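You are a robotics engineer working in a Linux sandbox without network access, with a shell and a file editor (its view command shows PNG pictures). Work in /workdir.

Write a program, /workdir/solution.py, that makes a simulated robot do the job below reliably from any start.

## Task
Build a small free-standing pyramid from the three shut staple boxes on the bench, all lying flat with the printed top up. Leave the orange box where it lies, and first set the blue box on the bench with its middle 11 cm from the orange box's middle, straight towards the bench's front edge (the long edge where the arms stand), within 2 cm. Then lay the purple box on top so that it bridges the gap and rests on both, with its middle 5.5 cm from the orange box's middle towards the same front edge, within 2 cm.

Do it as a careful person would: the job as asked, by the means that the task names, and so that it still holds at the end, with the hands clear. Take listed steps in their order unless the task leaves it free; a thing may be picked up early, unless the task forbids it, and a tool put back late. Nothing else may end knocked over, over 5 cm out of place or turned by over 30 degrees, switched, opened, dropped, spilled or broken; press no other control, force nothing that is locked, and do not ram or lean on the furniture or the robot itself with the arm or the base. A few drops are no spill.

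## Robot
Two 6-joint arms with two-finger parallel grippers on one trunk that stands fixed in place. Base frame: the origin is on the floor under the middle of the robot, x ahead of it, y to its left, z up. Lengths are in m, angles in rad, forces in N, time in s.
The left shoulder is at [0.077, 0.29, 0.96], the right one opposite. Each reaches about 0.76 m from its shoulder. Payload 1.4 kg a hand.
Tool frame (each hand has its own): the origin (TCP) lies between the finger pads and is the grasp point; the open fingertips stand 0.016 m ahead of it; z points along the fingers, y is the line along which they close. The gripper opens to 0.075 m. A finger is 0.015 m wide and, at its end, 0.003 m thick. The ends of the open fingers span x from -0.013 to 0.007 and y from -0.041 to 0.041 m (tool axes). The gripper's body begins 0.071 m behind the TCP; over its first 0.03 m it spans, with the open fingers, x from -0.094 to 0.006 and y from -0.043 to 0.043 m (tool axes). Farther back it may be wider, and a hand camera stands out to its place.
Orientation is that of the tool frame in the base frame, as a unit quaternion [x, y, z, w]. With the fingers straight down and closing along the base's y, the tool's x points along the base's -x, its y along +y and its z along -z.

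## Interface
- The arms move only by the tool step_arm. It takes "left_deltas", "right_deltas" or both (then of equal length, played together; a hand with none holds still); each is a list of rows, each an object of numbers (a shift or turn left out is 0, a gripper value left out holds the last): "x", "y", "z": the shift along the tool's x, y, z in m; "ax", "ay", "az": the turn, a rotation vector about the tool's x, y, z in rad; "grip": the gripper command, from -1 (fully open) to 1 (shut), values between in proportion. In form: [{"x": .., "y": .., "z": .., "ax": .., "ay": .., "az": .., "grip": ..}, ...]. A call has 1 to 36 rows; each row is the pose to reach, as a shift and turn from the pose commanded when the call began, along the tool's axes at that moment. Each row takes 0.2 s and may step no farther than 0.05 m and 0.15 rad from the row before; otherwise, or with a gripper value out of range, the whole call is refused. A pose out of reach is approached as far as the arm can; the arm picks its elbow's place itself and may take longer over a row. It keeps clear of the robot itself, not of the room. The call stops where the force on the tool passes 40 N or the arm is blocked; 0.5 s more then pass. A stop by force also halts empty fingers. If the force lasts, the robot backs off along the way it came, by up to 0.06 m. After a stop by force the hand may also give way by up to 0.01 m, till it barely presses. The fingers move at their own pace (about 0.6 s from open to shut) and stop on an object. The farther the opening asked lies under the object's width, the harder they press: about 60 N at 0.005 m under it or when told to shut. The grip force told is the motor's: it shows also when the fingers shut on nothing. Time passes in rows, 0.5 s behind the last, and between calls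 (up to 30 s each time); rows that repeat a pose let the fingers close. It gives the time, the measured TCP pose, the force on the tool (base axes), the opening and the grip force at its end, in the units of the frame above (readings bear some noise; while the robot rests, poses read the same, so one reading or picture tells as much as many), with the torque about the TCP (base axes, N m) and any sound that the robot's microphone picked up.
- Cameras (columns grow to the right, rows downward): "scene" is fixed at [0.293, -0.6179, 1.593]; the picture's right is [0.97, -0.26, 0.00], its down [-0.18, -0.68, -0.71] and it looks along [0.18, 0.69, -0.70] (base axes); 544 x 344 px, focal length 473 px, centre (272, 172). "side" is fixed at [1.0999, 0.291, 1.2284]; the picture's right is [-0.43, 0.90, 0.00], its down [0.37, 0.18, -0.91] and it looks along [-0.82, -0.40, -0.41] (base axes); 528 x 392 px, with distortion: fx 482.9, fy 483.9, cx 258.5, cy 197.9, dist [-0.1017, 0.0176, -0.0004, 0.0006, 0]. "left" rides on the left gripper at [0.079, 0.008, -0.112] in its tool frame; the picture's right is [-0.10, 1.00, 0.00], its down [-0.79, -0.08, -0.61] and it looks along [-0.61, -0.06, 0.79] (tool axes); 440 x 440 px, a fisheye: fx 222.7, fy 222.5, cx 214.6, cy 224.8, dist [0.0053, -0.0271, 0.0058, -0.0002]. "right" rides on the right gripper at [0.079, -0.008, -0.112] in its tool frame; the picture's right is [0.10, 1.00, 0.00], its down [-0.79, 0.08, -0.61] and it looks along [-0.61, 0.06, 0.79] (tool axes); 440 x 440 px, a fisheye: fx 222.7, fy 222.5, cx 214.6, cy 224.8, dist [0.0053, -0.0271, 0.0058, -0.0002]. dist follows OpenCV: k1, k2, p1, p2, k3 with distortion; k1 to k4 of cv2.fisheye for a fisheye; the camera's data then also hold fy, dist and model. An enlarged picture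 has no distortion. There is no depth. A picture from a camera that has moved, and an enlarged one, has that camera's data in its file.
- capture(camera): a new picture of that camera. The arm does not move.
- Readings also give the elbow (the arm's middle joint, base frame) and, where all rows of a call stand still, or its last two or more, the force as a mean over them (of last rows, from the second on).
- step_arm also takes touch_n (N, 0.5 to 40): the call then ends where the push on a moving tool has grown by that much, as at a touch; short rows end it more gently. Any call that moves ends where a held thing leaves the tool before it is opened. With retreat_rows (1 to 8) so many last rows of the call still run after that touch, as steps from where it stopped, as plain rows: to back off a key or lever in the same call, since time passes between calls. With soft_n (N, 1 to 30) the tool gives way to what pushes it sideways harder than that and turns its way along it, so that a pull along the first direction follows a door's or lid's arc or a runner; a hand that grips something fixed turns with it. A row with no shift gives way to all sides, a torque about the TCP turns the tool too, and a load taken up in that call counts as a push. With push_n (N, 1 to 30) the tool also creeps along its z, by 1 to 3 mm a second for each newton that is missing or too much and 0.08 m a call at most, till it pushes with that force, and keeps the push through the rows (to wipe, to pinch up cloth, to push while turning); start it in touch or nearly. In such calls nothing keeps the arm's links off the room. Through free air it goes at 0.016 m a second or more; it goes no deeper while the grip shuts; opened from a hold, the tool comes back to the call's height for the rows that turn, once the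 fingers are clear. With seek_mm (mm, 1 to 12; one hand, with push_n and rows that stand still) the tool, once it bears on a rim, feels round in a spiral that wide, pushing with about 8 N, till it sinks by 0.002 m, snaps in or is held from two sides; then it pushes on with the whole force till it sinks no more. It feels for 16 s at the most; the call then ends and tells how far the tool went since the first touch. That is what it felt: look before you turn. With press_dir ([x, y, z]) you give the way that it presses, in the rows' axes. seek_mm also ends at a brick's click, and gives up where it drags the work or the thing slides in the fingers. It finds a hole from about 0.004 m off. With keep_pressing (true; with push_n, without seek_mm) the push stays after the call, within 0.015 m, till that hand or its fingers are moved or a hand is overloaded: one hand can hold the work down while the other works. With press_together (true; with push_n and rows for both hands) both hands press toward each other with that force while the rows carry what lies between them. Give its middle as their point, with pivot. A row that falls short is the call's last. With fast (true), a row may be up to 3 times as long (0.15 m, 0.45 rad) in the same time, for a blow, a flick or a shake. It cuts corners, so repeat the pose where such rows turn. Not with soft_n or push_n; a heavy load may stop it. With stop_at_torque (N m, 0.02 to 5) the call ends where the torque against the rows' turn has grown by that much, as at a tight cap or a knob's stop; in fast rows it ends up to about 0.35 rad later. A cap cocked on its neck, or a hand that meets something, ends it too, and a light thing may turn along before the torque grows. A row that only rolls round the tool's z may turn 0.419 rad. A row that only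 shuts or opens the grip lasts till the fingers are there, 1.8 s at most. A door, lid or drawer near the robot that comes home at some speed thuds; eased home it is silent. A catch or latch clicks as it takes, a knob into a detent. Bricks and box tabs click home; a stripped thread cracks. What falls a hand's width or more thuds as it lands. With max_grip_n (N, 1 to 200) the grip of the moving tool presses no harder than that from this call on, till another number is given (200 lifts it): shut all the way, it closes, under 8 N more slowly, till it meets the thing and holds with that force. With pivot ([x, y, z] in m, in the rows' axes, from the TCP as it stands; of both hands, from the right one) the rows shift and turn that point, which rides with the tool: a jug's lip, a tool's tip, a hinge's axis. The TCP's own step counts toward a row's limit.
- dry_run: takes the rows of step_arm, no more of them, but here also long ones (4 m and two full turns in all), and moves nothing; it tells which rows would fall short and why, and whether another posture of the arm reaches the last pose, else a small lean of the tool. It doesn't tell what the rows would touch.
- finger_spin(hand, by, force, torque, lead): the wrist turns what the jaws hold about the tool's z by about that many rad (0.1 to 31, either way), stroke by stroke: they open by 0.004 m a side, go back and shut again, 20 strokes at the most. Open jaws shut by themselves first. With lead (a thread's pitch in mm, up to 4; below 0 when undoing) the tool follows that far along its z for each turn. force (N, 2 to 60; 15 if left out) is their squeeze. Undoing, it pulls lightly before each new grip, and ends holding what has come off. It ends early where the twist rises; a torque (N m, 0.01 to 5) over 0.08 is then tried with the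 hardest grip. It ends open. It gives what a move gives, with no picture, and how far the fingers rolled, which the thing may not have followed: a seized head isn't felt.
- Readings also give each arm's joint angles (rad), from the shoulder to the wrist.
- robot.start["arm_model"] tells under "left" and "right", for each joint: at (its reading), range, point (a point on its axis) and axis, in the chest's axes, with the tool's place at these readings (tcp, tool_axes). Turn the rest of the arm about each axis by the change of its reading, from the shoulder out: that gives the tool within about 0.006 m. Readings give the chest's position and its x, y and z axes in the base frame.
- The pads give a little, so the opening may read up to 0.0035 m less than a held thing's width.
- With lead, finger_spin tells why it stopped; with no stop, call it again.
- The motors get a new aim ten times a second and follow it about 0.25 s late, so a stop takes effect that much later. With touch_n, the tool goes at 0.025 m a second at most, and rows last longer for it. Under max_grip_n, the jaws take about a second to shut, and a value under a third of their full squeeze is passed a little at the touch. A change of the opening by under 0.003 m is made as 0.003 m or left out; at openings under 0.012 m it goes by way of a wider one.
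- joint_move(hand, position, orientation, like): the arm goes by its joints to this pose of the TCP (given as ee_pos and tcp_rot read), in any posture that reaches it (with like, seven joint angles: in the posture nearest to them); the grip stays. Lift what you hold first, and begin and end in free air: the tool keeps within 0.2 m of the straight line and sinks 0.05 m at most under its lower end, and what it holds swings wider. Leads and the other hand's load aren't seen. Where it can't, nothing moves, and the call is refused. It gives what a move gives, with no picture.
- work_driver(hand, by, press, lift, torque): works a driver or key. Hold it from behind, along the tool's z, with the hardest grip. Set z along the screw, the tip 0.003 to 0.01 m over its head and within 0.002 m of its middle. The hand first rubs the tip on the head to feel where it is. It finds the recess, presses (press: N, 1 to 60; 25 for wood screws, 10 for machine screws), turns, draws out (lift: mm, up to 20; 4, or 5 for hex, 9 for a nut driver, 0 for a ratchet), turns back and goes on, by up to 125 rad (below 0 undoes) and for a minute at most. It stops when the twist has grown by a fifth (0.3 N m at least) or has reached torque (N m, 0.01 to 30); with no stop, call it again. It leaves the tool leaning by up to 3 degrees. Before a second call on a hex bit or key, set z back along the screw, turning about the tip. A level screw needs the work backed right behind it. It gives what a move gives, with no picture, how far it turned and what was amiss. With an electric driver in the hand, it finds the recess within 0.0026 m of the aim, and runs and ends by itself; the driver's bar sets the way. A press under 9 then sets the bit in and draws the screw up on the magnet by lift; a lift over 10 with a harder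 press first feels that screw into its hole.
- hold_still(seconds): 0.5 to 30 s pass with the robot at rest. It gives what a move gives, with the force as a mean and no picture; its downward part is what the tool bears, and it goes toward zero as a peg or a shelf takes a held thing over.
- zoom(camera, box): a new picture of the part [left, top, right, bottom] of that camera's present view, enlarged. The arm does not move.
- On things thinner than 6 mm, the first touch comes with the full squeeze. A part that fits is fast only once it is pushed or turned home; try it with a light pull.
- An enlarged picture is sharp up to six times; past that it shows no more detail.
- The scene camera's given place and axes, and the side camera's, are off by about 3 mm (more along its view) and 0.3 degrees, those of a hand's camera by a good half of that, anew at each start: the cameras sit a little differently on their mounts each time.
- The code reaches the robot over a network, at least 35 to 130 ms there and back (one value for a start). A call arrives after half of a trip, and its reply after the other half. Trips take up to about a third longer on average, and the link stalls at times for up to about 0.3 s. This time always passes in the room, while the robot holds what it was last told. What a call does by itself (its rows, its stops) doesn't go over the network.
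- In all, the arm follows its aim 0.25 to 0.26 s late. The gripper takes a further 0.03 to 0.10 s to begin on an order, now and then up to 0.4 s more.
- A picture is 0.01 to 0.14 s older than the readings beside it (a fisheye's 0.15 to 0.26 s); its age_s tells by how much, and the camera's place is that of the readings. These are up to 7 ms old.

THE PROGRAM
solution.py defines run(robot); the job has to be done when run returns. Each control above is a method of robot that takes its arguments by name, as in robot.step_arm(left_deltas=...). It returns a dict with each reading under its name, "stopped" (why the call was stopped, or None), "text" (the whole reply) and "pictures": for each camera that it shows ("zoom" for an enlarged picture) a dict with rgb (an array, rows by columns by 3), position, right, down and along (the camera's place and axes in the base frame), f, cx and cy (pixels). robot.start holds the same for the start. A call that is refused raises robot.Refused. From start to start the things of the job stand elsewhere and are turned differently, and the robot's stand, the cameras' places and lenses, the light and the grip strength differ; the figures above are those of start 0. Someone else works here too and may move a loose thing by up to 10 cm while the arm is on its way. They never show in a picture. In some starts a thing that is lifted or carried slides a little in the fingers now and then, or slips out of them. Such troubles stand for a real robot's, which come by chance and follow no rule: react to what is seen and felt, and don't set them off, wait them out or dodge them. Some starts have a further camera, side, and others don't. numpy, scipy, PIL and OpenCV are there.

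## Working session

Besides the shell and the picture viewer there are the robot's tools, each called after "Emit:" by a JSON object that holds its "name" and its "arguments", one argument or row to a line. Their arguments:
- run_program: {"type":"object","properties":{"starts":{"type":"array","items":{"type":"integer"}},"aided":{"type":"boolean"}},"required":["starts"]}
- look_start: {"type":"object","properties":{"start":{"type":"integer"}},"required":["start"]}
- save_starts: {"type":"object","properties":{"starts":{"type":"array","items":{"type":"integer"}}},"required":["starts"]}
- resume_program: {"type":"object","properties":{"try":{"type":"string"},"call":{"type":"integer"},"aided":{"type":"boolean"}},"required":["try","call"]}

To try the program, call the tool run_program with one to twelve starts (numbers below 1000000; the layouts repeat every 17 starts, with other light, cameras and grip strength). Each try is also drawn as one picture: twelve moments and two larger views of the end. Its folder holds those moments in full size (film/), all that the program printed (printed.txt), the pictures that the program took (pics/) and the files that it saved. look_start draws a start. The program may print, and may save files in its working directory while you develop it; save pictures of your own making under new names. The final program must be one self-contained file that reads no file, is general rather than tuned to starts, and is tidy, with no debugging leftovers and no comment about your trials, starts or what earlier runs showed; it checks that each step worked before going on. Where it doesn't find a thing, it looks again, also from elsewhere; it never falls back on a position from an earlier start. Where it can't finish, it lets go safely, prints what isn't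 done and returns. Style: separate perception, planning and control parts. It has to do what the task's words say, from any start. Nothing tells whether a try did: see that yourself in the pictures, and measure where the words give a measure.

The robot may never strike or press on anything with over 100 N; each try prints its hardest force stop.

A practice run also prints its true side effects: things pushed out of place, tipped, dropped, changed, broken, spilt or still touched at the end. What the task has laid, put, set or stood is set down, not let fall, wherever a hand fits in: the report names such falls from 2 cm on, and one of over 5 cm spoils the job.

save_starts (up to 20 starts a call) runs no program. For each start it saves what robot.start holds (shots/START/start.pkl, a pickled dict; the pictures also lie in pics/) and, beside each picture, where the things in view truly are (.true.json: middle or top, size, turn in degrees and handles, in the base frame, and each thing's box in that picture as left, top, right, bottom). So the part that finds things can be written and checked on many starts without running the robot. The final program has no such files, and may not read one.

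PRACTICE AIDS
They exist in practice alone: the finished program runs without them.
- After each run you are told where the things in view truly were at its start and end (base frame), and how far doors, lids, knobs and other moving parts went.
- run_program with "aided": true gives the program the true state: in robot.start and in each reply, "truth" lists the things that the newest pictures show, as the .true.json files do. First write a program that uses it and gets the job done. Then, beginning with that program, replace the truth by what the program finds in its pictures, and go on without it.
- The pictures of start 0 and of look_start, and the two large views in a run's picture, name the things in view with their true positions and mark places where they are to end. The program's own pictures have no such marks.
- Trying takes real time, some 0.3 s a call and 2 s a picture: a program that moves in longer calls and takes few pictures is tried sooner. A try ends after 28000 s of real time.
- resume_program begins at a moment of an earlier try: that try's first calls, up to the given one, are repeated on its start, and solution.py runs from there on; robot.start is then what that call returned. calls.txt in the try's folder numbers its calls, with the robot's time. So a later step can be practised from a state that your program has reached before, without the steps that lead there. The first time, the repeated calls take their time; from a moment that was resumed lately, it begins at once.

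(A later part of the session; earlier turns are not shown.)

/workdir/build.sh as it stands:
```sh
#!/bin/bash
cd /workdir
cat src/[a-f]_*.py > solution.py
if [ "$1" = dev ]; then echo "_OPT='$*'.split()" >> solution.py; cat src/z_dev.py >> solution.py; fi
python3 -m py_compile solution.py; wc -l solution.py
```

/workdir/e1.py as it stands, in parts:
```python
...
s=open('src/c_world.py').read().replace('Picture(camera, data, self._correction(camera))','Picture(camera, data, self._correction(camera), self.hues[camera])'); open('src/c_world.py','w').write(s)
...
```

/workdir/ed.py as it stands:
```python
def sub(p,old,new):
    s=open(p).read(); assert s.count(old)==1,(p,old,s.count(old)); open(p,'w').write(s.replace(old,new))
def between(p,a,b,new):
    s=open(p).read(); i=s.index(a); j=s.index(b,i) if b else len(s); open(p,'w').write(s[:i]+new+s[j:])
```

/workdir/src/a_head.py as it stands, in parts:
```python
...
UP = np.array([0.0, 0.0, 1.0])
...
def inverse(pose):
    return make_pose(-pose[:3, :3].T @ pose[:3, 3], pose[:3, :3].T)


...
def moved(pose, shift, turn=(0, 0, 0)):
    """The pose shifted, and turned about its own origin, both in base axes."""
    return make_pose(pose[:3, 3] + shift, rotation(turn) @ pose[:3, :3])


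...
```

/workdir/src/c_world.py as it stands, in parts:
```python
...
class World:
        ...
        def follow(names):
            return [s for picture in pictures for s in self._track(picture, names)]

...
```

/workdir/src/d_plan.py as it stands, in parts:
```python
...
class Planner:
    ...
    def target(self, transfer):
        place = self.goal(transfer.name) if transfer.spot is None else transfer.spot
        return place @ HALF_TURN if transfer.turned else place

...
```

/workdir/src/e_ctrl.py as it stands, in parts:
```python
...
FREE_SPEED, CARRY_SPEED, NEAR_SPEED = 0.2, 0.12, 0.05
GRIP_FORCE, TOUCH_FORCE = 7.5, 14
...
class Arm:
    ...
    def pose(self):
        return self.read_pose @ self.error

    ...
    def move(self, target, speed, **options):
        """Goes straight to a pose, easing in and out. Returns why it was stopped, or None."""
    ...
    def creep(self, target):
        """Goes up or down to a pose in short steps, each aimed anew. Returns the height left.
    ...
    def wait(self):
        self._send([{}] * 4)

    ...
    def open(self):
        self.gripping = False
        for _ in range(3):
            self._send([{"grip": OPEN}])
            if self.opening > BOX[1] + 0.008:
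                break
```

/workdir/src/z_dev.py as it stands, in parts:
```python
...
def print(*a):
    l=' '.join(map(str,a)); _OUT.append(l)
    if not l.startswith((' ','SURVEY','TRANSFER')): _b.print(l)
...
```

```bash
cd /workdir && sed -n '/INJECT drop purple/,$p' runs/017_start53/log.txt | cut -c1-165 | grep -v '^      [Eo]' | head -90; grep -B12 'INJECT drop purple' runs/017_start53/log.txt | cut -c1-165
```

```text
INJECT drop purple [596 15 845]
  t138.9 l move->[605 13 844] err [-7.9 1.7 1.7][-0.5 -0.8 -0.3] F[-4.0, 2.9, 0.0] el 1.00 op 0.0626 gf 9.8  
  LOOK le:p(0.87,0.55,1.0) le:b(0.89,0.82,0.8) sc:p(0.86,0.87,0.7) sc:o(0.95,0.91,0.7) sc:b(0.89,0.90,0.5) ri:p(0.82,0.83,0.6) ri:b(0.89,0.89,0.7) ri:o(0.94,0.89,0.5
      blue [565.9 3.5 798.3][0.2 -0.0 5.5] lv 0
      purple [614.2 22.6 827.8][-0.3 -0.7 -0.5] lv None in l tool [-19.8 0.1 16.2] lean 45.3
  LOOK le:p(0.89,0.55,1.0)
      purple [615.5 22.3 827.6][-0.3 -0.7 -0.5] lv None in l tool [-21.2 0.3 16.4] lean 45.3
  t143.8 l move->[594 23 857] err [0.7 -0.7 -5.0][0.3 0.4 -0.1] F[-4.8, 4.3, -0.8] el 0.95 op 0.0626 gf 9.5  
  t144.8 l move->[594 23 857] err [0.8 -0.7 -4.4][0.0 0.2 -0.1] F[4.1, -1.5, 0.1] el 0.95 op 0.0626 gf 9.7  
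  t147.1 l move->[559 120 857] err [4.8 -2.0 8.3][0.3 0.4 0.5] F[4.6, -2.7, -0.1] el 1.49 op 0.0626 gf 9.3  
  t148.3 l move->[559 120 857] err [-0.6 2.2 -0.8][-0.1 0.1 0.1] F[5.3, -2.7, -0.5] el 1.56 op 0.0626 gf 9.3  
  t150.3 l move->[559 120 823] err [0.8 2.6 13.5][-0.4 -1.3 -0.3] F[-0.5, -0.1, 1.8] el 1.61 op 0.0626 gf 9.6  
  t151.8 l move->[559 120 823] err [-3.1 3.0 -2.5][0.2 0.3 -0.1] F[-4.2, 1.5, 1.0] el 1.61 op 0.0626 gf 10.4  
  t153.1 l move->[556 123 809] err [2.3 -0.9 3.9][-0.3 -0.5 0.0] F[0.2, -0.5, 2.3] el 1.62 op 0.0626 gf 9.4 touch 
  t154.2 l move->[556 123 808] err [1.9 -0.4 3.7][-0.3 -0.6 0.0] F[-2.1, -0.1, 2.7] el 1.62 op 0.0626 gf 9.3 touch 
  t155.2 l move->[556 123 807] err [2.0 -0.3 3.9][-0.3 -0.6 0.0] F[-1.8, 1.4, 3.5] el 1.62 op 0.0626 gf 9.7 touch 
  t156.4 l move->[561 122 819] err [-3.9 0.1 -7.7][0.4 1.1 -0.0] F[-4.1, 2.4, 2.9] el 1.62 op 0.0626 gf 9.6  
  crept, left 2.6
  open 0.0749 [-1.0, 1.1, 1.4]
  t158.7 l move->[558 123 822] err [-4.0 0.6 -12.5][0.5 1.2 -0.3] F[-1.9, 1.9, -0.5] el 1.62 op 0.0749 gf 0.1 touch 
  t160.0 l move->[558 123 821] err [-1.1 -0.5 -4.7][0.2 0.6 -0.2] F[2.7, -0.6, -1.8] el 1.61 op 0.0749 gf 0.0 touch 
  t161.3 l move->[558 123 827] err [2.1 -1.1 0.1][-0.1 -0.3 0.2] F[0.5, 0.5, -2.5] el 1.60 op 0.0749 gf 0.1 touch 
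  t162.6 l move->[558 123 838] err [0.4 -0.6 -0.3][-0.1 -0.4 0.2] F[0.5, -0.9, -2.2] el 1.60 op 0.0749 gf 0.1 touch 
  t163.6 l move->[558 123 842] err [0.4 0.1 0.3][-0.1 -0.0 0.2] F[-0.2, -0.5, -2.2] el 1.59 op 0.0749 gf 0.0 touch 
  crept, left -1.3
  t165.3 l move->[507 123 931] err [7.3 -4.0 2.7][-0.1 0.4 -0.6] F[1.2, -1.0, -0.7] el 1.62 op 0.0749 gf 0.1  
Trouble: the place of the purple box is out of reach
  LOOK sc:o(0.97,0.88,1.0) sc:b(0.95,0.91,1.0) sc:p(0.95,0.84,1.0) ri:b(0.95,0.88,1.0) ri:o(0.96,0.82,0.9) ri:p(0.92,0.87,0.9) le:p(0.95,0.80,1.0) le:b(0.96,0.90,0.8
      blue [565.7 -0.7 798.4][0.1 0.1 5.0] lv 0
      purple [577.5 115.6 798.3][0.1 -0.0 -0.4] lv 0
SURVEY missing set() z 0.7833 front [-1000.0 -0.1 0.0] t 165.3 cpu 29
TRANSFER ('purple', 'left', 'lean 50', '[-20.0 0.0 7.0]', np.False_, False)
  t170.3 r move->[448 -253 1073] err [-0.6 -1.0 -1.9][0.5 0.5 0.1] F[-4.0, 0.5, -5.0] el 1.41 op 0.0749 gf 0.1  
  t171.7 l move->[481 116 873] err [-2.2 6.4 7.0][-0.7 -0.4 0.1] F[3.6, -1.9, -1.3] el 2.04 op 0.0749 gf 0.1  
  LOOK le:p(0.97,0.78,1.0) le:b(0.94,0.87,0.8) le:o(0.98,0.75,0.5) sc:o(0.96,0.90,1.0) sc:b(0.94,0.92,1.0) sc:p(0.93,0.88,1.0) ri:b(0.94,0.92,1.0) ri:o(0.96,0.89,0.9
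      blue [565.8 1.9 798.3][-0.0 0.1 5.1] lv 0
      purple [577.7 118.8 798.4][0.1 -0.0 -0.3] lv 0
  t175.1 l move->[558 119 843] err [-6.0 -1.5 1.6][0.1 -0.5 -0.0] F[-4.3, 1.7, 0.4] el 1.74 op 0.0749 gf 0.1  
  LOOK le:p(0.96,0.55,1.0)
      purple [580.0 118.1 798.3][0.0 -0.0 -0.3] lv 0
  t176.7 l move->[560 118 843] err [1.7 -1.7 0.5][0.1 -0.5 0.0] F[-4.4, 0.2, 1.1] el 1.68 op 0.0749 gf 0.0  
  LOOK le:p(0.94,0.55,1.0)
      purple [580.6 117.6 798.3][-0.0 -0.0 -0.3] lv 0 in l tool [-18.8 -1.3 45.7] lean 50.5
  t178.2 l move->[561 118 833] err [1.8 0.4 4.3][0.0 -0.3 0.1] F[-0.4, -0.5, 2.2] el 1.69 op 0.0749 gf 0.0 touch 
  t179.5 l move->[561 118 826] err [-1.4 1.1 -1.5][0.0 0.0 -0.1] F[-3.6, 0.2, 1.9] el 1.71 op 0.0749 gf 0.1 touch 
  t180.8 l move->[561 118 814] err [-1.0 1.2 -0.3][0.1 0.4 -0.1] F[-2.3, 0.1, 2.3] el 1.71 op 0.0749 gf 0.0 touch 
  t182.1 l move->[561 118 804] err [-0.7 1.1 -1.0][0.0 0.0 -0.1] F[-2.1, -0.4, 3.3] el 1.72 op 0.0749 gf 0.1 touch 
  crept, left -2.0
  LOOK le:p(0.96,0.55,1.0)
      purple [580.0 117.3 798.3][0.0 0.0 -0.3] lv 0 in l tool [-20.1 1.5 5.0] lean 50.0
  shut 0.063 7.0 [0.3, 0.2, 1.1]
  t187.1 l move->[560 119 845] err [-2.0 -0.8 -17.5][0.7 1.7 -0.3] F[0.4, 1.1, -1.8] el 1.68 op 0.063 gf 6.1  
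  t188.5 l move->[560 119 845] err [2.1 -1.6 2.7][-0.2 -0.3 0.0] F[3.3, -1.6, -1.6] el 1.68 op 0.063 gf 7.1  
  t190.9 l move->[607 12 846] err [-4.4 -1.4 1.7][-0.7 -1.1 -0.4] F[-5.5, 4.9, 0.9] el 1.08 op 0.063 gf 6.7  
  LOOK le:p(0.96,0.55,0.9) le:b(0.87,0.77,0.9) sc:p(0.88,0.87,0.7) sc:o(0.94,0.89,0.7) sc:b(0.89,0.85,0.5) ri:p(0.86,0.84,0.5) ri:b(0.87,0.86,0.8) ri:o(0.90,0.87,0.5
      blue [565.2 4.9 798.3][0.1 -0.0 5.9] lv 0
      purple [619.4 16.3 839.7][-0.8 -0.8 -0.1] lv None in l tool [-19.4 0.8 4.9] lean 50.4
  t193.7 l move->[608 14 841] err [-1.1 -0.7 -1.0][-0.2 -0.1 0.3] F[-4.9, 3.9, 1.0] el 0.98 op 0.063 gf 6.7  
  LOOK le:p(0.93,0.55,0.9) le:b(0.87,0.67,1.0) sc:p(0.88,0.87,0.7) sc:o(0.94,0.89,0.7) sc:b(0.90,0.94,0.5) ri:p(0.87,0.85,0.5) ri:b(0.88,0.89,0.8) ri:o(0.92,0.88,0.4
      blue [564.7 7.5 798.3][0.0 -0.0 5.8] lv 0
      purple [624.9 15.9 835.3][0.5 -0.1 0.3] lv None in l tool [-20.1 0.4 4.9] lean 50.7
  t196.4 l move->[607 17 831] err [0.2 -0.5 3.4][0.4 -0.3 0.3] F[-3.8, 1.7, 0.4] el 0.97 op 0.063 gf 6.8 touch 
  t197.4 l move->[607 17 831] err [1.1 -0.2 2.1][-0.0 -0.3 0.1] F[-4.7, 2.6, 3.1] el 0.97 op 0.063 gf 7.3 touch 
  crept, left 0.5
  LOOK le:p(0.94,0.55,1.0) le:b(0.91,0.78,0.9) sc:p(0.86,0.87,0.7) sc:o(0.95,0.90,0.6) sc:b(0.89,0.92,0.4) ri:p(0.83,0.83,0.5) ri:b(0.88,0.89,0.7) ri:o(0.94,0.89,0.3
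      blue [563.8 8.0 798.3][0.1 -0.2 5.6] lv 0
      purple [626.7 14.4 828.0][-0.1 -0.2 -0.0] lv None in l tool [-20.7 0.5 4.6] lean 50.5
  open 0.0749 [0.7, -1.0, 2.3]
  t201.1 l move->[606 15 844] err [-2.0 1.1 -12.0][0.4 0.7 -0.0] F[-2.1, 2.5, -0.6] el 0.97 op 0.0749 gf 0.0 touch 
  t202.4 l move->[606 15 843] err [0.0 -0.7 -4.9][0.3 0.5 -0.1] F[-0.4, 0.7, -0.3] el 0.94 op 0.0749 gf 0.0 touch 
  t203.7 l move->[606 15 849] err [0.1 -0.8 -5.0][0.3 0.6 -0.1] F[1.8, -1.5, -2.2] el 0.93 op 0.0749 gf 0.1 touch 
  t205.0 l move->[606 15 855] err [1.3 -1.5 1.5][-0.5 -0.1 -0.1] F[5.2, -3.9, -0.8] el 0.93 op 0.0749 gf 0.0 touch 
  t206.2 l move->[606 15 864] err [0.1 -1.7 -2.1][-0.3 0.0 -0.1] F[1.0, -1.0, -2.0] el 0.92 op 0.0749 gf 0.1 touch 
  t207.2 l move->[606 15 866] err [0.4 -0.5 3.1][-0.3 0.0 0.0] F[6.3, -4.3, -1.5] el 0.90 op 0.0749 gf 0.1 touch 
  crept, left -6.0
  t208.8 l move->[551 15 950] err [8.1 -3.1 6.5][-0.1 -0.4 -0.2] F[5.5, -3.3, 0.2] el 1.03 op 0.0749 gf 0.1  
  LOOK sc:p(0.93,0.87,1.0) sc:o(0.96,0.87,0.6) sc:b(0.93,0.90,0.5) ri:p(0.93,0.86,1.0) ri:b(0.93,0.87,0.7) ri:o(0.96,0.55,0.3) le:p(0.95,0.80,1.0) le:b(0.94,0.86,0.6
      blue [563.9 3.3 798.5][0.1 -0.0 5.4] lv 0
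      purple [625.6 9.1 828.0][0.0 -0.1 -0.3] lv 1
SURVEY missing set() z 0.7833 front [-1000.0 -0.1 0.0] t 208.8 cpu 37
Done: the blue box lies in front of the orange one, and the purple box bridges both.
  t122.4 l move->[548 104 833] err [-1.1 2.3 3.5][0.1 0.1 -0.2] F[0.0, -1.0, 1.2] el 1.64 op 0.0749 gf 0.1 touch 
  t123.7 l move->[548 104 826] err [-0.3 1.5 -0.6][0.2 0.3 -0.2] F[-0.3, 0.1, 2.2] el 1.64 op 0.0749 gf 0.1 touch 
  t125.0 l move->[548 104 814] err [-0.1 0.5 -0.8][-0.0 -0.0 -0.0] F[0.1, -0.4, 1.6] el 1.66 op 0.0749 gf 0.0 touch 
  t126.2 l move->[548 104 804] err [-1.6 1.8 0.6][-0.0 0.2 -0.0] F[0.3, -0.9, 2.2] el 1.67 op 0.0749 gf 0.0 touch 
  crept, left -0.4
  LOOK le:p(0.95,0.55,1.0)
      purple [567.7 102.7 798.3][0.0 0.0 0.3] lv 0 in l tool [-21.5 3.2 6.0] lean 44.7
      E l[-1.5 -13.0 13.9][-4.8 -3.8 3.8]
  shut 0.0626 10.0 [-2.8, 0.7, 0.9]
  t131.9 l move->[546 106 844] err [-1.5 -0.6 -15.8][0.7 1.9 -0.0] F[0.2, 0.6, -3.0] el 1.62 op 0.063 gf 6.9  
  t133.4 l move->[546 106 844] err [2.6 -2.9 4.9][-0.3 -0.5 0.1] F[8.0, -3.0, -2.1] el 1.62 op 0.063 gf 7.0  
  t134.4 l move->[546 106 844] err [-0.8 1.0 0.1][-0.0 -0.0 0.1] F[6.3, -4.0, -2.5] el 1.65 op 0.063 gf 6.6  
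INJECT drop purple [596 15 845]
```

```bash
cd /workdir && sed -n '1,/INJECT drop purple/p' runs/017_start53/log.txt | cut -c1-165 | grep -v '^      [Eo]' | tail -62 | head -52
```

```text
  crept, left -0.7
  LOOK ri:b(0.94,0.55,1.0)
      blue [571.1 -121.4 798.3][0.0 -0.0 -0.3] lv 0 in r tool [-1.4 -2.6 6.6] lean 44.7
  shut 0.063 7.2 [-2.3, -0.1, 1.1]
  t81.4 r move->[572 -123 824] err [-5.0 -2.0 -15.7][-0.6 1.3 -0.0] F[-0.4, 0.6, -3.0] el 1.70 op 0.063 gf 7.3  
  t82.9 r move->[572 -123 824] err [-1.9 -1.0 -1.4][-0.3 0.6 0.0] F[3.5, 0.2, -2.3] el 1.68 op 0.063 gf 7.1  
  t85.5 r move->[557 8 824] err [0.1 0.1 19.0][0.8 -1.2 0.2] F[-4.6, -4.0, -0.3] el 1.32 op 0.063 gf 7.3  
  t86.9 r move->[557 8 824] err [-0.8 -0.4 -2.3][0.1 0.1 0.0] F[-4.6, -4.6, 0.4] el 1.31 op 0.063 gf 7.5  
  LOOK ri:b(0.94,0.55,0.9) ri:p(0.96,0.55,0.8) sc:b(0.92,0.89,0.5) sc:o(0.96,0.91,1.0) sc:p(0.96,0.88,0.5) le:b(0.95,0.90,0.4) le:p(0.95,0.87,0.8) le:o(0.97,0.89,0.8
      blue [553.3 7.2 812.7][-0.5 0.2 -0.3] lv None in r tool [1.9 -0.2 7.1] lean 45.4
      purple [563.9 109.3 798.5][-0.1 0.0 -0.0] lv 0
  t89.8 r move->[574 11 813] err [-0.2 2.5 3.9][-0.0 -0.5 -0.3] F[-6.0, -3.5, 0.5] el 1.20 op 0.063 gf 7.6  
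  LOOK ri:b(0.94,0.55,1.0) ri:p(0.96,0.55,0.8) sc:b(0.92,0.89,0.5) sc:o(0.96,0.91,1.0) sc:p(0.95,0.86,0.3) le:p(0.94,0.87,0.8) le:b(0.95,0.86,0.4) le:o(0.96,0.89,0.7
      blue [570.1 17.9 809.9][-0.1 -0.8 -0.3] lv None in r tool [1.6 -0.4 7.2] lean 45.4
      purple [563.9 110.4 798.4][-0.0 -0.0 0.0] lv 0
  t92.5 r move->[573 12 813] err [1.3 1.0 1.2][-0.1 -0.3 -0.5] F[-5.3, -2.8, -0.2] el 1.19 op 0.063 gf 7.1  
  LOOK ri:b(0.95,0.55,0.9) ri:p(0.95,0.55,0.8) sc:b(0.88,0.77,0.4) sc:o(0.96,0.90,0.9) sc:p(0.95,0.86,0.3) le:p(0.94,0.87,0.8) le:b(0.95,0.89,0.4) le:o(0.97,0.89,0.7
      blue [572.6 13.0 807.9][-0.2 -0.7 -0.7] lv None in r tool [1.1 -0.3 6.8] lean 45.2
      purple [562.8 110.7 798.4][0.0 -0.1 -0.1] lv 0
  t95.2 r move->[572 12 804] err [2.1 2.2 3.7][0.3 -0.1 0.5] F[-0.4, -0.7, 2.0] el 1.19 op 0.063 gf 7.1 touch 
  t96.2 r move->[572 12 803] err [1.1 1.4 1.7][0.2 0.1 0.3] F[1.4, 2.3, 2.4] el 1.20 op 0.063 gf 7.3 touch 
  crept, left 0.7
  LOOK ri:b(0.92,0.55,0.9) ri:p(0.96,0.55,0.8) sc:o(0.96,0.90,1.0) sc:b(0.93,0.89,0.4) sc:p(0.95,0.86,0.3) le:p(0.95,0.87,0.8) le:b(0.94,0.88,0.4) le:o(0.96,0.88,0.7
      blue [571.3 13.9 798.3][0.3 0.4 0.7] lv None in r tool [1.2 -1.0 7.4] lean 45.4
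      purple [563.0 111.2 798.4][0.0 0.0 0.2] lv 0
  open 0.0749 [2.2, 1.5, 1.5]
  t99.7 r move->[572 13 816] err [-2.9 -2.5 -14.1][-0.4 0.6 0.1] F[3.1, 1.7, -1.0] el 1.20 op 0.0749 gf 0.0 touch 
  t101.0 r move->[572 13 813] err [-4.0 -3.7 -8.8][-1.0 1.0 -0.1] F[2.0, 1.1, -2.3] el 1.20 op 0.0749 gf 0.2 touch 
  t102.6 r move->[561 3 781] err [6.7 5.3 18.7][1.2 -1.5 -0.2] F[-3.7, -1.6, 1.5] el 1.21 op 0.0749 gf 0.1  
  crept, left 34.8
  t104.7 r move->[523 13 925] err [-3.9 -10.3 -15.6][-1.3 1.1 0.1] F[2.8, 1.4, -0.2] el 1.32 op 0.0749 gf 0.1  
  LOOK sc:o(0.97,0.88,1.0) sc:b(0.95,0.91,1.0) sc:p(0.96,0.86,0.8) ri:b(0.95,0.86,1.0) ri:p(0.94,0.85,0.9) ri:o(0.97,0.81,0.6) le:p(0.97,0.85,0.8) le:b(0.96,0.89,0.8
      blue [565.3 1.9 798.2][0.0 0.0 4.7] lv 0
      purple [562.9 107.3 798.4][0.0 0.0 -0.2] lv 0
SURVEY missing set() z 0.7833 front [-1000.0 -0.1 0.0] t 104.7 cpu 22
TRANSFER ('purple', 'left', 'lean 45', '[-20.0 0.0 7.0]', np.False_, False)
  t111.1 r move->[447 -251 1073] err [3.8 -9.2 -14.1][-0.2 -1.9 -0.1] F[-0.8, 1.4, -3.0] el 1.45 op 0.0749 gf 0.1  
  t113.9 l move->[472 108 876] err [-18.8 4.2 0.1][1.0 -1.1 -0.8] F[0.2, 0.3, 2.4] el 2.05 op 0.0749 gf 0.0  
  LOOK le:p(0.97,0.79,1.0) le:b(0.95,0.87,0.8) le:o(0.97,0.81,0.5) sc:o(0.96,0.90,1.0) sc:b(0.95,0.92,1.0) sc:p(0.94,0.88,0.9) ri:b(0.94,0.92,1.0) ri:o(0.96,0.89,0.9
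      blue [566.8 0.6 798.3][-0.0 0.1 5.0] lv 0
      purple [564.9 106.1 798.4][0.1 -0.1 0.3] lv 0
  t118.1 l move->[545 106 843] err [-6.2 -4.1 -7.8][0.0 -0.2 0.2] F[-4.9, 2.4, 0.5] el 1.67 op 0.0749 gf 0.0  
  LOOK le:p(0.93,0.76,1.0)
      purple [568.0 103.7 798.3][0.0 -0.0 0.6] lv 0 in l tool [-29.4 -1.6 37.0] lean 45.1
  t119.6 l move->[548 103 843] err [2.2 -2.3 1.0][-0.2 -0.6 0.1] F[-3.9, 0.5, 0.5] el 1.61 op 0.0749 gf 0.1  
  LOOK le:p(0.92,0.78,1.0)
      purple [567.8 103.8 798.3][-0.0 -0.0 0.3] lv 0 in l tool [-17.6 -2.5 46.3] lean 45.6
  t120.9 l move->[548 104 843] err [2.9 -0.1 0.9][0.4 -0.4 0.2] F[-2.2, 0.1, 0.7] el 1.61 op 0.0749 gf 0.2  
  LOOK le:p(0.92,0.79,1.0)
      purple [567.8 104.0 798.3][-0.0 -0.0 0.3] lv 0 in l tool [-17.1 -0.2 45.9] lean 45.3
  t122.4 l move->[548 104 833] err [-1.1 2.3 3.5][0.1 0.1 -0.2] F[0.0, -1.0, 1.2] el 1.64 op 0.0749 gf 0.1 touch 
  t123.7 l move->[548 104 826] err [-0.3 1.5 -0.6][0.2 0.3 -0.2] F[-0.3, 0.1, 2.2] el 1.64 op 0.0749 gf 0.1 touch 
```

```bash
cd /workdir && cat > t_creep.py <<'E'
import sys,re,glob,numpy as np
np.set_printoptions(precision=1,suppress=True,linewidth=200)
R={'pick':[],'place':[],'up':[]}
for d in sorted(sum((glob.glob(f'runs/{a}*') for a in sys.argv[1:]),[])):
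    L=open(d+'/log.txt').read().split('\n'); seq=[]; held=False; opened=False
    for l in L:
        if l.startswith('  shut'): held=True
        if l.startswith('  open'): held=False; opened=True
        m=re.search(r'move->\[(.*?)\] err \[(.*?)\]',l)
        if m and ('touch' in l or seq): seq.append([*map(float,m[1].split()),*map(float,m[2].split()),'touch' in l,'touch ' in l and len(l.split('touch')[1].strip())>0])
        if 'crept' in l and seq:
            k='place' if held else 'up' if opened or seq[-1][2]>seq[0][2]+8 else 'pick'; s=np.array(seq)
            R[k].append((float(l.split()[-1]),len(s),abs(s[:,3]).max(),abs(s[:,4]).max(),abs(s[:,5]).max(),1-s[-1,6],s[:,7].sum(),d[5:])); seq=[]; opened=False
for k,v in R.items():
    a=np.array([r[:-1] for r in v]); print(k,len(a),'left n |x| |y| |z| unwound stops'); print(np.percentile(a,[0,10,50,90,100],0),a[:,5].mean())
    print([(r[-1],r[0],r[3]) for r in v if r[0]>3 or r[3]>3.2])
E
python3 t_creep.py 011_start3[1-58-9] 011_start4 016 017
```

```text
pick 59 left n |x| |y| |z| unwound stops
[[-3.5  4.   0.6  0.3  0.8  0.   0. ]
 [-2.3  4.   1.   0.5  1.1  0.   0. ]
 [-1.4  4.   2.5  1.2  3.5  0.   0. ]
 [-0.2  4.   4.9  2.6  5.7  0.   0. ]
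 [ 0.7  6.   6.6  4.  11.2  0.   0. ]] 0.0
[('017_start54', -2.4, np.float64(4.0)), ('017_start58', -0.3, np.float64(3.7))]
place 67 left n |x| |y| |z| unwound stops
[[-5.6  1.   0.3  0.1  0.2  0.   0. ]
 [-0.8  2.   0.8  0.3  2.1  0.   0. ]
 [ 0.7  3.   2.   1.1  3.8  0.   0. ]
 [ 2.3  4.   3.3  2.2  8.6  1.   0. ]
 [ 6.7  6.  17.5  7.2 24.6  1.   0. ]] 0.4925373134328358
[('011_start33', 4.0, np.float64(1.8)), ('011_start41', 3.3, np.float64(1.5)), ('011_start41', 1.8, np.float64(3.9)), ('016_start43', 1.2, np.float64(3.8)), ('017_start53', 6.7, np.float64(7.2)), ('017_start54', 4.6, np.float64(0.4)), ('017_start55', 5.6, np.float64(1.2))]
up 66 left n |x| |y| |z| unwound stops
[[-6.   3.   0.9  0.3  1.6  0.   0. ]
 [-4.   4.   1.4  0.9  3.5  0.   0. ]
 [-1.9  5.   2.8  1.7  9.6  0.   0. ]
 [ 0.2  5.   4.6  3.2 12.2  0.   0. ]
 [34.8  6.   6.7  5.3 18.7  1.   0. ]] 0.015151515151515152
[('011_start38', -1.5, np.float64(3.3)), ('011_start39', -3.2, np.float64(4.6)), ('017_start53', 34.8, np.float64(5.3)), ('017_start58', -3.0, np.float64(3.3))]
```

```bash
cd /workdir && python3 - <<'E'
from ed import *
between('src/e_ctrl.py','    def creep(self','    def wait(self','''    def creep(self, target):
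        """Goes up or down to a pose in short steps, each aimed anew. Returns the height left.

        The sticky joints may let some steps pass before they follow. Where something holds
        the tool up, those steps are taken back, so that it does not spring aside when freed.
        """
        rising = target[2, 3] > self.pose[2, 3]
        way, most_lag = (UP, 0.05) if rising else (-UP, 0.022)

        def ahead(pose):
            return (pose[:3, 3] - self.pose[:3, 3]) @ way

        ordered, touches = self.pose, 0
        for _ in range(20):
            left = ahead(target)
            if left < 0.001 or touches > 1 or ahead(ordered) > (0.006 if left < 0.003 else most_lag):
                break
            step = np.clip(left + 0.001, 0.004, 0.011)
            aim = moved(target, (step - left) * way)
            ordered = ordered @ inverse(self.pose) @ aim
            stopped = self.move(aim, NEAR_SPEED, touch_n=TOUCH_FORCE)
            followed = ahead(aim) < step / 2
            touches = touches + 1 if stopped and not followed else 0
            ordered = self.pose if stopped or followed else ordered
        if ahead(ordered) > 0.003 and not rising:
            self.move(self.pose @ inverse(ordered) @ self.pose, NEAR_SPEED)
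        return ahead(target)

''')
E
./build.sh dev scramble shift noside
```

```text
1521 solution.py
```

Emit:
{"name": "run_program", "arguments": {
  "starts": [59,60,61,62,63,64]
}}

```text
start 59: the program ran to its end; ended at 124 s after 118 calls; force stops 0; side effects: none; picture: runs/018_start59/film.png
truly, at the start (base frame, m): stock staple box middle [0.414, 0.052, 0.795], turned -90.0 degrees; main bench top [0.76, -0.41, 0.78], turned -90.0 degrees; stock staple box middle [0.404, 0.512, 0.795], turned -90.0 degrees; stock staple box flap middle [0.356, 0.512, 0.798], turned to -0.0 degrees (shut 0.0, open 90.0); stock staple box flap middle [0.474, 0.32, 0.798], turned to -0.0 degrees (shut 0.0, open 90.0); stock staple box middle [0.522, 0.32, 0.795], turned -90.0 degrees; staple strip middle [0.629, -0.402, 0.783], turned 172.0 degrees; staple strip middle [0.635, -0.414, 0.788], turned -155.0 degrees; staple strip middle [0.646, -0.425, 0.789], turned -153.0 degrees; magazine cover middle [0.645, 0.557, 0.813], slid to 0.0 (shut 0.0, open 0.095); staple strip middle [0.663, -0.355, 0.783], turned 143.0 degrees; staple strip middle [0.646, -0.459, 0.783], turned -174.0 degrees; staple strip middle [0.66, -0.435, 0.783], turned 177.0 degrees; staple strip middle [0.658, -0.473, 0.787], turned -135.0 degrees; staple strip middle [0.673, -0.413, 0.783], turned 172.0 degrees; seat wadding middle [0.279, -0.729, 0.841], its own corners [[0.355, -0.58, 0.852], [0.181, -0.85, 0.854], [0.181, -0.907, 0.829], [0.392, -0.561, 0.829]], 86% lying open
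truly, at the end (base frame, m): stock staple box middle [0.413, 0.322, 0.795], turned -91.0 degrees; main bench top [0.76, -0.41, 0.78], turned -90.0 degrees; stock staple box middle [0.468, 0.32, 0.825], turned -90.0 degrees; stock staple box flap middle [0.419, 0.321, 0.828], turned to -0.0 degrees (shut 0.0, open 90.0); stock staple box flap middle [0.474, 0.32, 0.798], turned to -0.0 degrees (shut 0.0, open 90.0); stock staple box middle [0.522, 0.32, 0.795], turned -90.0 degrees; stock staple box flap middle [0.365, 0.322, 0.798], turned to -0.0 degrees (shut 0.0, open 90.0); stapler trigger middle [0.679, 0.516, 0.803], turned to -0.0 degrees (shut 0.0, open 17.0); magazine cover middle [0.645, 0.557, 0.813], slid to 0.0 (shut 0.0, open 0.095); air stapler middle [0.696, 0.565, 0.803], turned 88.0 degrees; orange stapler catch middle [0.671, 0.633, 0.816], slid to -0.0 (shut 0.0, open 0.01)
truly, parts that move: stock staple box flap turns from 0 (shut) to 90 (open) degrees: -0 at the start, -0 to -0 on the way, -0 at the end; stock staple box flap turns from 0 (shut) to 90 (open) degrees: -0 at the start, -0 to -0 on the way, -0 at the end; magazine cover slides from 0 (shut) to 95 (open) mm: 0 at the start, 0 to 0 on the way, 0 at the end; stock staple box flap turns from 0 (shut) to 90 (open) degrees: -0 at the start, -0 to -0 on the way, -0 at the end; stapler trigger turns from 0 (shut) to 17 (open) degrees: -0 at the start, -0 to -0 on the way, -0 at the end; orange stapler catch slides from 0 (shut) to 10 (open) mm: -0 at the start, -0 to -0 on the way, -0 at the end; stock staple box flap turns from 0 (shut) to 90 (open) degrees: -0 at the start, -0 to -0 on the way, -0 at the end; stock staple box flap turns from 0 (shut) to 90 (open) degrees: -0 at the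 start, -0 to -0 on the way, -0 at the end
SCRAMBLE blue [361 100 799] -43 True
INJECT belief blue [444 109 799]
SCRAMBLE trouble the blue box has been moved
SCRAMBLE purple [413 364 799] -49 False
INJECT belief purple [467 541 799]
Trouble: the purple box has been moved
Done: the blue box lies in front of the orange one, and the purple box bridges both.

start 60: the program ran to its end; ended at 141 s after 124 calls; force stops 0; side effects: none; picture: runs/018_start60/film.png
truly, at the start (base frame, m): stock staple box middle [0.37, -0.212, 0.795], turned -90.0 degrees; main bench top [0.76, -0.46, 0.78], turned -90.0 degrees; stock staple box middle [0.332, 0.292, 0.795], turned -90.0 degrees; stock staple box flap middle [0.284, 0.292, 0.798], turned to -0.0 degrees (shut 0.0, open 90.0); stock staple box flap middle [0.322, -0.212, 0.798], turned to -0.0 degrees (shut 0.0, open 90.0); stock staple box flap middle [0.496, 0.11, 0.798], turned to -0.0 degrees (shut 0.0, open 90.0); stock staple box middle [0.544, 0.11, 0.795], turned -90.0 degrees; magazine cover middle [0.645, 0.507, 0.813], slid to 0.0 (shut 0.0, open 0.095); stapler trigger middle [0.679, 0.466, 0.803], turned to -0.0 degrees (shut 0.0, open 17.0)
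truly, at the end (base frame, m): stock staple box middle [0.434, 0.111, 0.795], turned -90.0 degrees; main bench top [0.76, -0.46, 0.78], turned -90.0 degrees; stock staple box middle [0.492, 0.108, 0.825], turned -90.0 degrees; stock staple box flap middle [0.444, 0.108, 0.828], turned to -0.0 degrees (shut 0.0, open 90.0); stock staple box flap middle [0.496, 0.11, 0.798], turned to -0.0 degrees (shut 0.0, open 90.0); stock staple box flap middle [0.386, 0.111, 0.798], turned to -0.0 degrees (shut 0.0, open 90.0); stock staple box middle [0.544, 0.11, 0.795], turned -90.0 degrees; stapler trigger middle [0.679, 0.466, 0.803], turned to -0.0 degrees (shut 0.0, open 17.0)
truly, parts that move: stock staple box flap turns from 0 (shut) to 90 (open) degrees: -0 at the start, -0 to -0 on the way, -0 at the end; stock staple box flap turns from 0 (shut) to 90 (open) degrees: -0 at the start, -0 to -0 on the way, -0 at the end; stock staple box flap turns from 0 (shut) to 90 (open) degrees: -0 at the start, -0 to -0 on the way, -0 at the end; magazine cover slides from 0 (shut) to 95 (open) mm: 0 at the start, 0 to 0 on the way, 0 at the end; stapler trigger turns from 0 (shut) to 17 (open) degrees: -0 at the start, -0 to -0 on the way, -0 at the end; orange stapler catch slides from 0 (shut) to 10 (open) mm: -0 at the start, -0 to -0 on the way, -0 at the end; stock staple box flap turns from 0 (shut) to 90 (open) degrees: -0 at the start, -0 to -0 on the way, -0 at the end; stock staple box flap turns from 0 (shut) to 90 (open) degrees: -0 at the start, -0 to -0 on the way, -0 at the end
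SCRAMBLE blue [438 -208 799] 46 True
INJECT belief blue [369 -176 799]
SCRAMBLE trouble the blue box has been moved
SCRAMBLE purple [412 89 799] -6 True
INJECT belief orange [553 72 800]
SCRAMBLE trouble the orange box has been moved
Done: the blue box lies in front of the orange one, and the purple box bridges both.

start 61: the program ran to its end; ended at 141 s after 129 calls; force stops 0; side effects: none; picture: runs/018_start61/film.png
truly, at the start (base frame, m): stock staple box middle [0.441, -0.21, 0.795], turned -90.0 degrees; main bench top [0.76, -0.46, 0.78], turned -90.0 degrees; stock staple box middle [0.416, 0.261, 0.795], turned -90.0 degrees; stock staple box flap middle [0.368, 0.261, 0.798], turned to -0.0 degrees (shut 0.0, open 90.0); stock staple box flap middle [0.393, -0.21, 0.798], turned to -0.0 degrees (shut 0.0, open 90.0); stock staple box flap middle [0.572, 0.074, 0.798], turned to -0.0 degrees (shut 0.0, open 90.0); stock staple box middle [0.62, 0.074, 0.795], turned -90.0 degrees; seat wadding middle [0.279, -0.779, 0.841], its own corners [[0.355, -0.63, 0.852], [0.181, -0.9, 0.854], [0.181, -0.957, 0.829], [0.392, -0.611, 0.829]], 86% lying open; staple strip middle [0.629, -0.452, 0.783], turned 172.0 degrees; staple strip middle [0.635, -0.463, 0.788], turned -155.0 degrees; staple strip middle [0.646, -0.475, 0.789], turned -153.0 degrees; staple strip middle [0.646, -0.508, 0.783], turned -174.0 degrees; staple strip middle [0.66, -0.485, 0.783], turned 177.0 degrees; staple strip middle [0.658, -0.523, 0.787], turned -135.0 degrees; staple strip middle [0.663, -0.405, 0.783], turned 143.0 degrees; staple strip middle [0.673, -0.463, 0.783], turned 172.0 degrees
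truly, at the end (base frame, m): stock staple box middle [0.511, 0.073, 0.795], turned -90.0 degrees; main bench top [0.76, -0.46, 0.78], turned -90.0 degrees; stock staple box middle [0.566, 0.072, 0.825], turned -90.0 degrees; stock staple box flap middle [0.517, 0.071, 0.828], turned to -0.0 degrees (shut 0.0, open 90.0); stock staple box flap middle [0.572, 0.074, 0.798], turned to -0.0 degrees (shut 0.0, open 90.0); stock staple box flap middle [0.463, 0.073, 0.798], turned to -0.0 degrees (shut 0.0, open 90.0); stock staple box middle [0.62, 0.074, 0.795], turned -90.0 degrees; staple strip middle [0.663, -0.405, 0.783], turned 143.0 degrees; staple strip middle [0.629, -0.452, 0.783], turned 172.0 degrees; staple strip middle [0.635, -0.463, 0.788], turned -155.0 degrees; staple strip middle [0.646, -0.475, 0.789], turned -153.0 degrees; staple strip middle [0.673, -0.463, 0.783], turned 172.0 degrees; staple strip middle [0.66, -0.485, 0.783], turned 177.0 degrees; staple strip middle [0.646, -0.508, 0.783], turned -174.0 degrees; stapler trigger middle [0.679, 0.466, 0.803], turned to -0.0 degrees (shut 0.0, open 17.0)
truly, parts that move: stock staple box flap turns from 0 (shut) to 90 (open) degrees: -0 at the start, -0 to -0 on the way, -0 at the end; stock staple box flap turns from 0 (shut) to 90 (open) degrees: -0 at the start, -0 to -0 on the way, -0 at the end; stock staple box flap turns from 0 (shut) to 90 (open) degrees: -0 at the start, -0 to -0 on the way, -0 at the end; stapler trigger turns from 0 (shut) to 17 (open) degrees: -0 at the start, -0 to -0 on the way, -0 at the end; magazine cover slides from 0 (shut) to 95 (open) mm: 0 at the start, 0 to 0 on the way, 0 at the end; orange stapler catch slides from 0 (shut) to 10 (open) mm: -0 at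 the start, -0 to -0 on the way, -0 at the end; stock staple box flap turns from 0 (shut) to 90 (open) degrees: -0 at the start, -0 to -0 on the way, -0 at the end; stock staple box flap turns from 0 (shut) to 90 (open) degrees: -0 at the start, -0 to -0 on the way, -0 at the end
SCRAMBLE blue [423 -186 801] -50 True
INJECT belief orange [703 90 801]
SCRAMBLE trouble the orange box has been moved
SCRAMBLE purple [490 316 801] 10 True
INJECT belief orange [623 143 801]
SCRAMBLE trouble the orange box has been moved
Done: the blue box lies in front of the orange one, and the purple box bridges both.

start 62: the program ran to its end; ended at 142 s after 127 calls; force stops 0; side effects: none; picture: runs/018_start62/film.png
truly, at the start (base frame, m): stock staple box middle [0.424, -0.297, 0.795], turned -90.0 degrees; main bench top [0.81, -0.41, 0.78], turned -90.0 degrees; stock staple box middle [0.451, 0.149, 0.795], turned -90.0 degrees; stock staple box flap middle [0.403, 0.149, 0.798], turned to -0.0 degrees (shut 0.0, open 90.0); stock staple box flap middle [0.376, -0.297, 0.798], turned to -0.0 degrees (shut 0.0, open 90.0); seat wadding middle [0.329, -0.729, 0.841], its own corners [[0.405, -0.58, 0.852], [0.231, -0.85, 0.854], [0.231, -0.907, 0.829], [0.442, -0.561, 0.829]], 86% lying open; stock staple box flap middle [0.58, 0.007, 0.798], turned to -0.0 degrees (shut 0.0, open 90.0); stock staple box middle [0.628, 0.007, 0.795], turned -90.0 degrees
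truly, at the end (base frame, m): stock staple box middle [0.519, 0.004, 0.795], turned -91.0 degrees; main bench top [0.81, -0.41, 0.78], turned -90.0 degrees; stock staple box middle [0.573, 0.006, 0.825], turned -89.0 degrees; stock staple box flap middle [0.525, 0.005, 0.828], turned to -0.0 degrees (shut 0.0, open 90.0); stock staple box flap middle [0.471, 0.005, 0.798], turned to -0.0 degrees (shut 0.0, open 90.0); stock staple box flap middle [0.58, 0.007, 0.798], turned to -0.0 degrees (shut 0.0, open 90.0); stock staple box middle [0.628, 0.007, 0.795], turned -90.0 degrees; staple strip middle [0.679, -0.402, 0.783], turned 172.0 degrees; staple strip middle [0.685, -0.414, 0.788], turned -155.0 degrees; staple strip middle [0.713, -0.355, 0.783], turned 143.0 degrees; staple strip middle [0.696, -0.425, 0.789], turned -153.0 degrees
truly, parts that move: stock staple box flap turns from 0 (shut) to 90 (open) degrees: -0 at the start, -0 to -0 on the way, -0 at the end; stock staple box flap turns from 0 (shut) to 90 (open) degrees: -0 at the start, -0 to -0 on the way, -0 at the end; stock staple box flap turns from 0 (shut) to 90 (open) degrees: -0 at the start, -0 to -0 on the way, -0 at the end; stock staple box flap turns from 0 (shut) to 90 (open) degrees: -0 at the start, -0 to -0 on the way, -0 at the end; stock staple box flap turns from 0 (shut) to 90 (open) degrees: -0 at the start, -0 to -0 on the way, -0 at the end; stock staple box flap turns from 0 (shut) to 90 (open) degrees: -0 at the start, -0 to -0 on the way, -0 at the end; stock staple box flap turns from 0 (shut) to 90 (open) degrees: -0 at the start, -0 to -0 on the way, -0 at the end; stock staple box flap turns from 0 (shut) to 90 (open) degrees: -0 at the start, -0 to -0 on the way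, -0 at the end
SCRAMBLE blue [383 -272 800] 20 True
INJECT belief blue [384 -302 800]
SCRAMBLE trouble the blue box has been moved
SCRAMBLE purple [516 -29 800] -8 False
INJECT belief purple [501 198 800]
Trouble: the purple box has been moved
Done: the blue box lies in front of the orange one, and the purple box bridges both.

start 63: the program ran to its end; ended at 165 s after 152 calls; force stops 0; side effects: none; picture: runs/018_start63/film.png
truly, at the start (base frame, m): stock staple box middle [0.358, -0.188, 0.795], turned -90.0 degrees; main bench top [0.76, -0.46, 0.78], turned -90.0 degrees; stock staple box middle [0.32, 0.08, 0.795], turned -90.0 degrees; stock staple box flap middle [0.31, -0.188, 0.798], turned to -0.0 degrees (shut 0.0, open 90.0); stock staple box flap middle [0.272, 0.08, 0.798], turned to -0.0 degrees (shut 0.0, open 90.0); stock staple box flap middle [0.546, 0.006, 0.798], turned to -0.0 degrees (shut 0.0, open 90.0); stock staple box middle [0.594, 0.006, 0.795], turned -90.0 degrees; staple strip middle [0.629, -0.452, 0.783], turned 172.0 degrees; staple strip middle [0.663, -0.405, 0.783], turned 143.0 degrees; staple strip middle [0.635, -0.464, 0.788], turned -155.0 degrees; staple strip middle [0.646, -0.475, 0.789], turned -153.0 degrees
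truly, at the end (base frame, m): stock staple box middle [0.486, 0.005, 0.795], turned -90.0 degrees; main bench top [0.76, -0.46, 0.78], turned -90.0 degrees; stock staple box middle [0.539, 0.007, 0.825], turned -90.0 degrees; stock staple box flap middle [0.491, 0.007, 0.828], turned to -0.0 degrees (shut 0.0, open 90.0); stock staple box flap middle [0.546, 0.006, 0.798], turned to -0.0 degrees (shut 0.0, open 90.0); stock staple box flap middle [0.438, 0.005, 0.798], turned to -0.0 degrees (shut 0.0, open 90.0); stock staple box middle [0.594, 0.006, 0.795], turned -90.0 degrees
truly, parts that move: stock staple box flap turns from 0 (shut) to 90 (open) degrees: -0 at the start, -0 to -0 on the way, -0 at the end; stock staple box flap turns from 0 (shut) to 90 (open) degrees: -0 at the start, -0 to -0 on the way, -0 at the end; stock staple box flap turns from 0 (shut) to 90 (open) degrees: -0 at the start, -0 to -0 on the way, -0 at the end; magazine cover slides from 0 (shut) to 95 (open) mm: 0 at the start, 0 to 0 on the way, 0 at the end; stapler trigger turns from 0 (shut) to 17 (open) degrees: -0 at the start, -0 to -0 on the way, -0 at the end; orange stapler catch slides from 0 (shut) to 10 (open) mm: -0 at the start, -0 to -0 on the way, -0 at the end; stock staple box flap turns from 0 (shut) to 90 (open) degrees: -0 at the start, -0 to -0 on the way, -0 at the end; stock staple box flap turns from 0 (shut) to 90 (open) degrees: -0 at the start, -0 to -0 on the way, -0 at the end
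SCRAMBLE blue [360 -103 799] -49 True
INJECT belief blue [420 -164 799]
SCRAMBLE trouble the blue box has been moved
SCRAMBLE purple [356 54 799] -29 True
INJECT belief orange [640 16 799]
SCRAMBLE trouble the orange box has been moved
Trouble: the fingers do not get down round the purple box
Done: the blue box lies in front of the orange one, and the purple box bridges both.

start 64: the program ran to its end; ended at 139 s after 126 calls; force stops 0; side effects: none; picture: runs/018_start64/film.png
truly, at the start (base frame, m): stock staple box middle [0.373, -0.189, 0.795], turned -90.0 degrees; main bench top [0.71, -0.46, 0.78], turned -90.0 degrees; stock staple box middle [0.348, 0.341, 0.795], turned -90.0 degrees; stock staple box flap middle [0.3, 0.341, 0.798], turned to -0.0 degrees (shut 0.0, open 90.0); stock staple box flap middle [0.325, -0.189, 0.798], turned to -0.0 degrees (shut 0.0, open 90.0); stock staple box flap middle [0.518, 0.118, 0.798], turned to -0.0 degrees (shut 0.0, open 90.0); stock staple box middle [0.566, 0.118, 0.795], turned -90.0 degrees; magazine cover middle [0.595, 0.507, 0.813], slid to 0.0 (shut 0.0, open 0.095); stapler trigger middle [0.629, 0.466, 0.803], turned to -0.0 degrees (shut 0.0, open 17.0); air stapler middle [0.646, 0.515, 0.803], turned 88.0 degrees
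truly, at the end (base frame, m): stock staple box middle [0.456, 0.117, 0.795], turned -89.0 degrees; main bench top [0.71, -0.46, 0.78], turned -90.0 degrees; stock staple box middle [0.513, 0.118, 0.825], turned -90.0 degrees; stock staple box flap middle [0.465, 0.118, 0.828], turned to -0.0 degrees (shut 0.0, open 90.0); stock staple box flap middle [0.518, 0.118, 0.798], turned to 0.1 degrees (shut 0.0, open 90.0); stock staple box flap middle [0.408, 0.117, 0.798], turned to -0.0 degrees (shut 0.0, open 90.0); stock staple box middle [0.566, 0.118, 0.795], turned -90.0 degrees; stapler trigger middle [0.629, 0.466, 0.803], turned to -0.0 degrees (shut 0.0, open 17.0); air stapler middle [0.646, 0.515, 0.803], turned 88.0 degrees; magazine cover middle [0.595, 0.507, 0.813], slid to 0.0 (shut 0.0, open 0.095); staple strip middle [0.613, -0.405, 0.783], turned 143.0 degrees; staple strip middle [0.579, -0.452, 0.783], turned 172.0 degrees
truly, parts that move: stock staple box flap turns from 0 (shut) to 90 (open) degrees: -0 at the start, -0 to -0 on the way, -0 at the end; stock staple box flap turns from 0 (shut) to 90 (open) degrees: -0 at the start, -0 to -0 on the way, -0 at the end; stock staple box flap turns from 0 (shut) to 90 (open) degrees: -0 at the start, -0 to 0.1 on the way, 0.1 at the end; magazine cover slides from 0 (shut) to 95 (open) mm: 0 at the start, 0 to 0 on the way, 0 at the end; stapler trigger turns from 0 (shut) to 17 (open) degrees: -0 at the start, -0 to -0 on the way, -0 at the end; orange stapler catch slides from 0 (shut) to 10 (open) mm: -0 at the start, -0 to -0 on the way, -0 at the end; stock staple box flap turns from 0 (shut) to 90 (open) degrees: -0 at the start, -0 to -0 on the way, -0 at the end; stock staple box flap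 turns from 0 (shut) to 90 (open) degrees: -0 at the start, -0 to -0 on the way, -0 at the end
SCRAMBLE blue [322 -115 799] 47 True
INJECT belief blue [340 -112 799]
SCRAMBLE trouble the blue box has been moved
SCRAMBLE purple [442 133 799] 21 True
INJECT belief purple [264 358 799]
SCRAMBLE trouble the purple box has been moved
Done: the blue box lies in front of the orange one, and the purple box bridges both.
```

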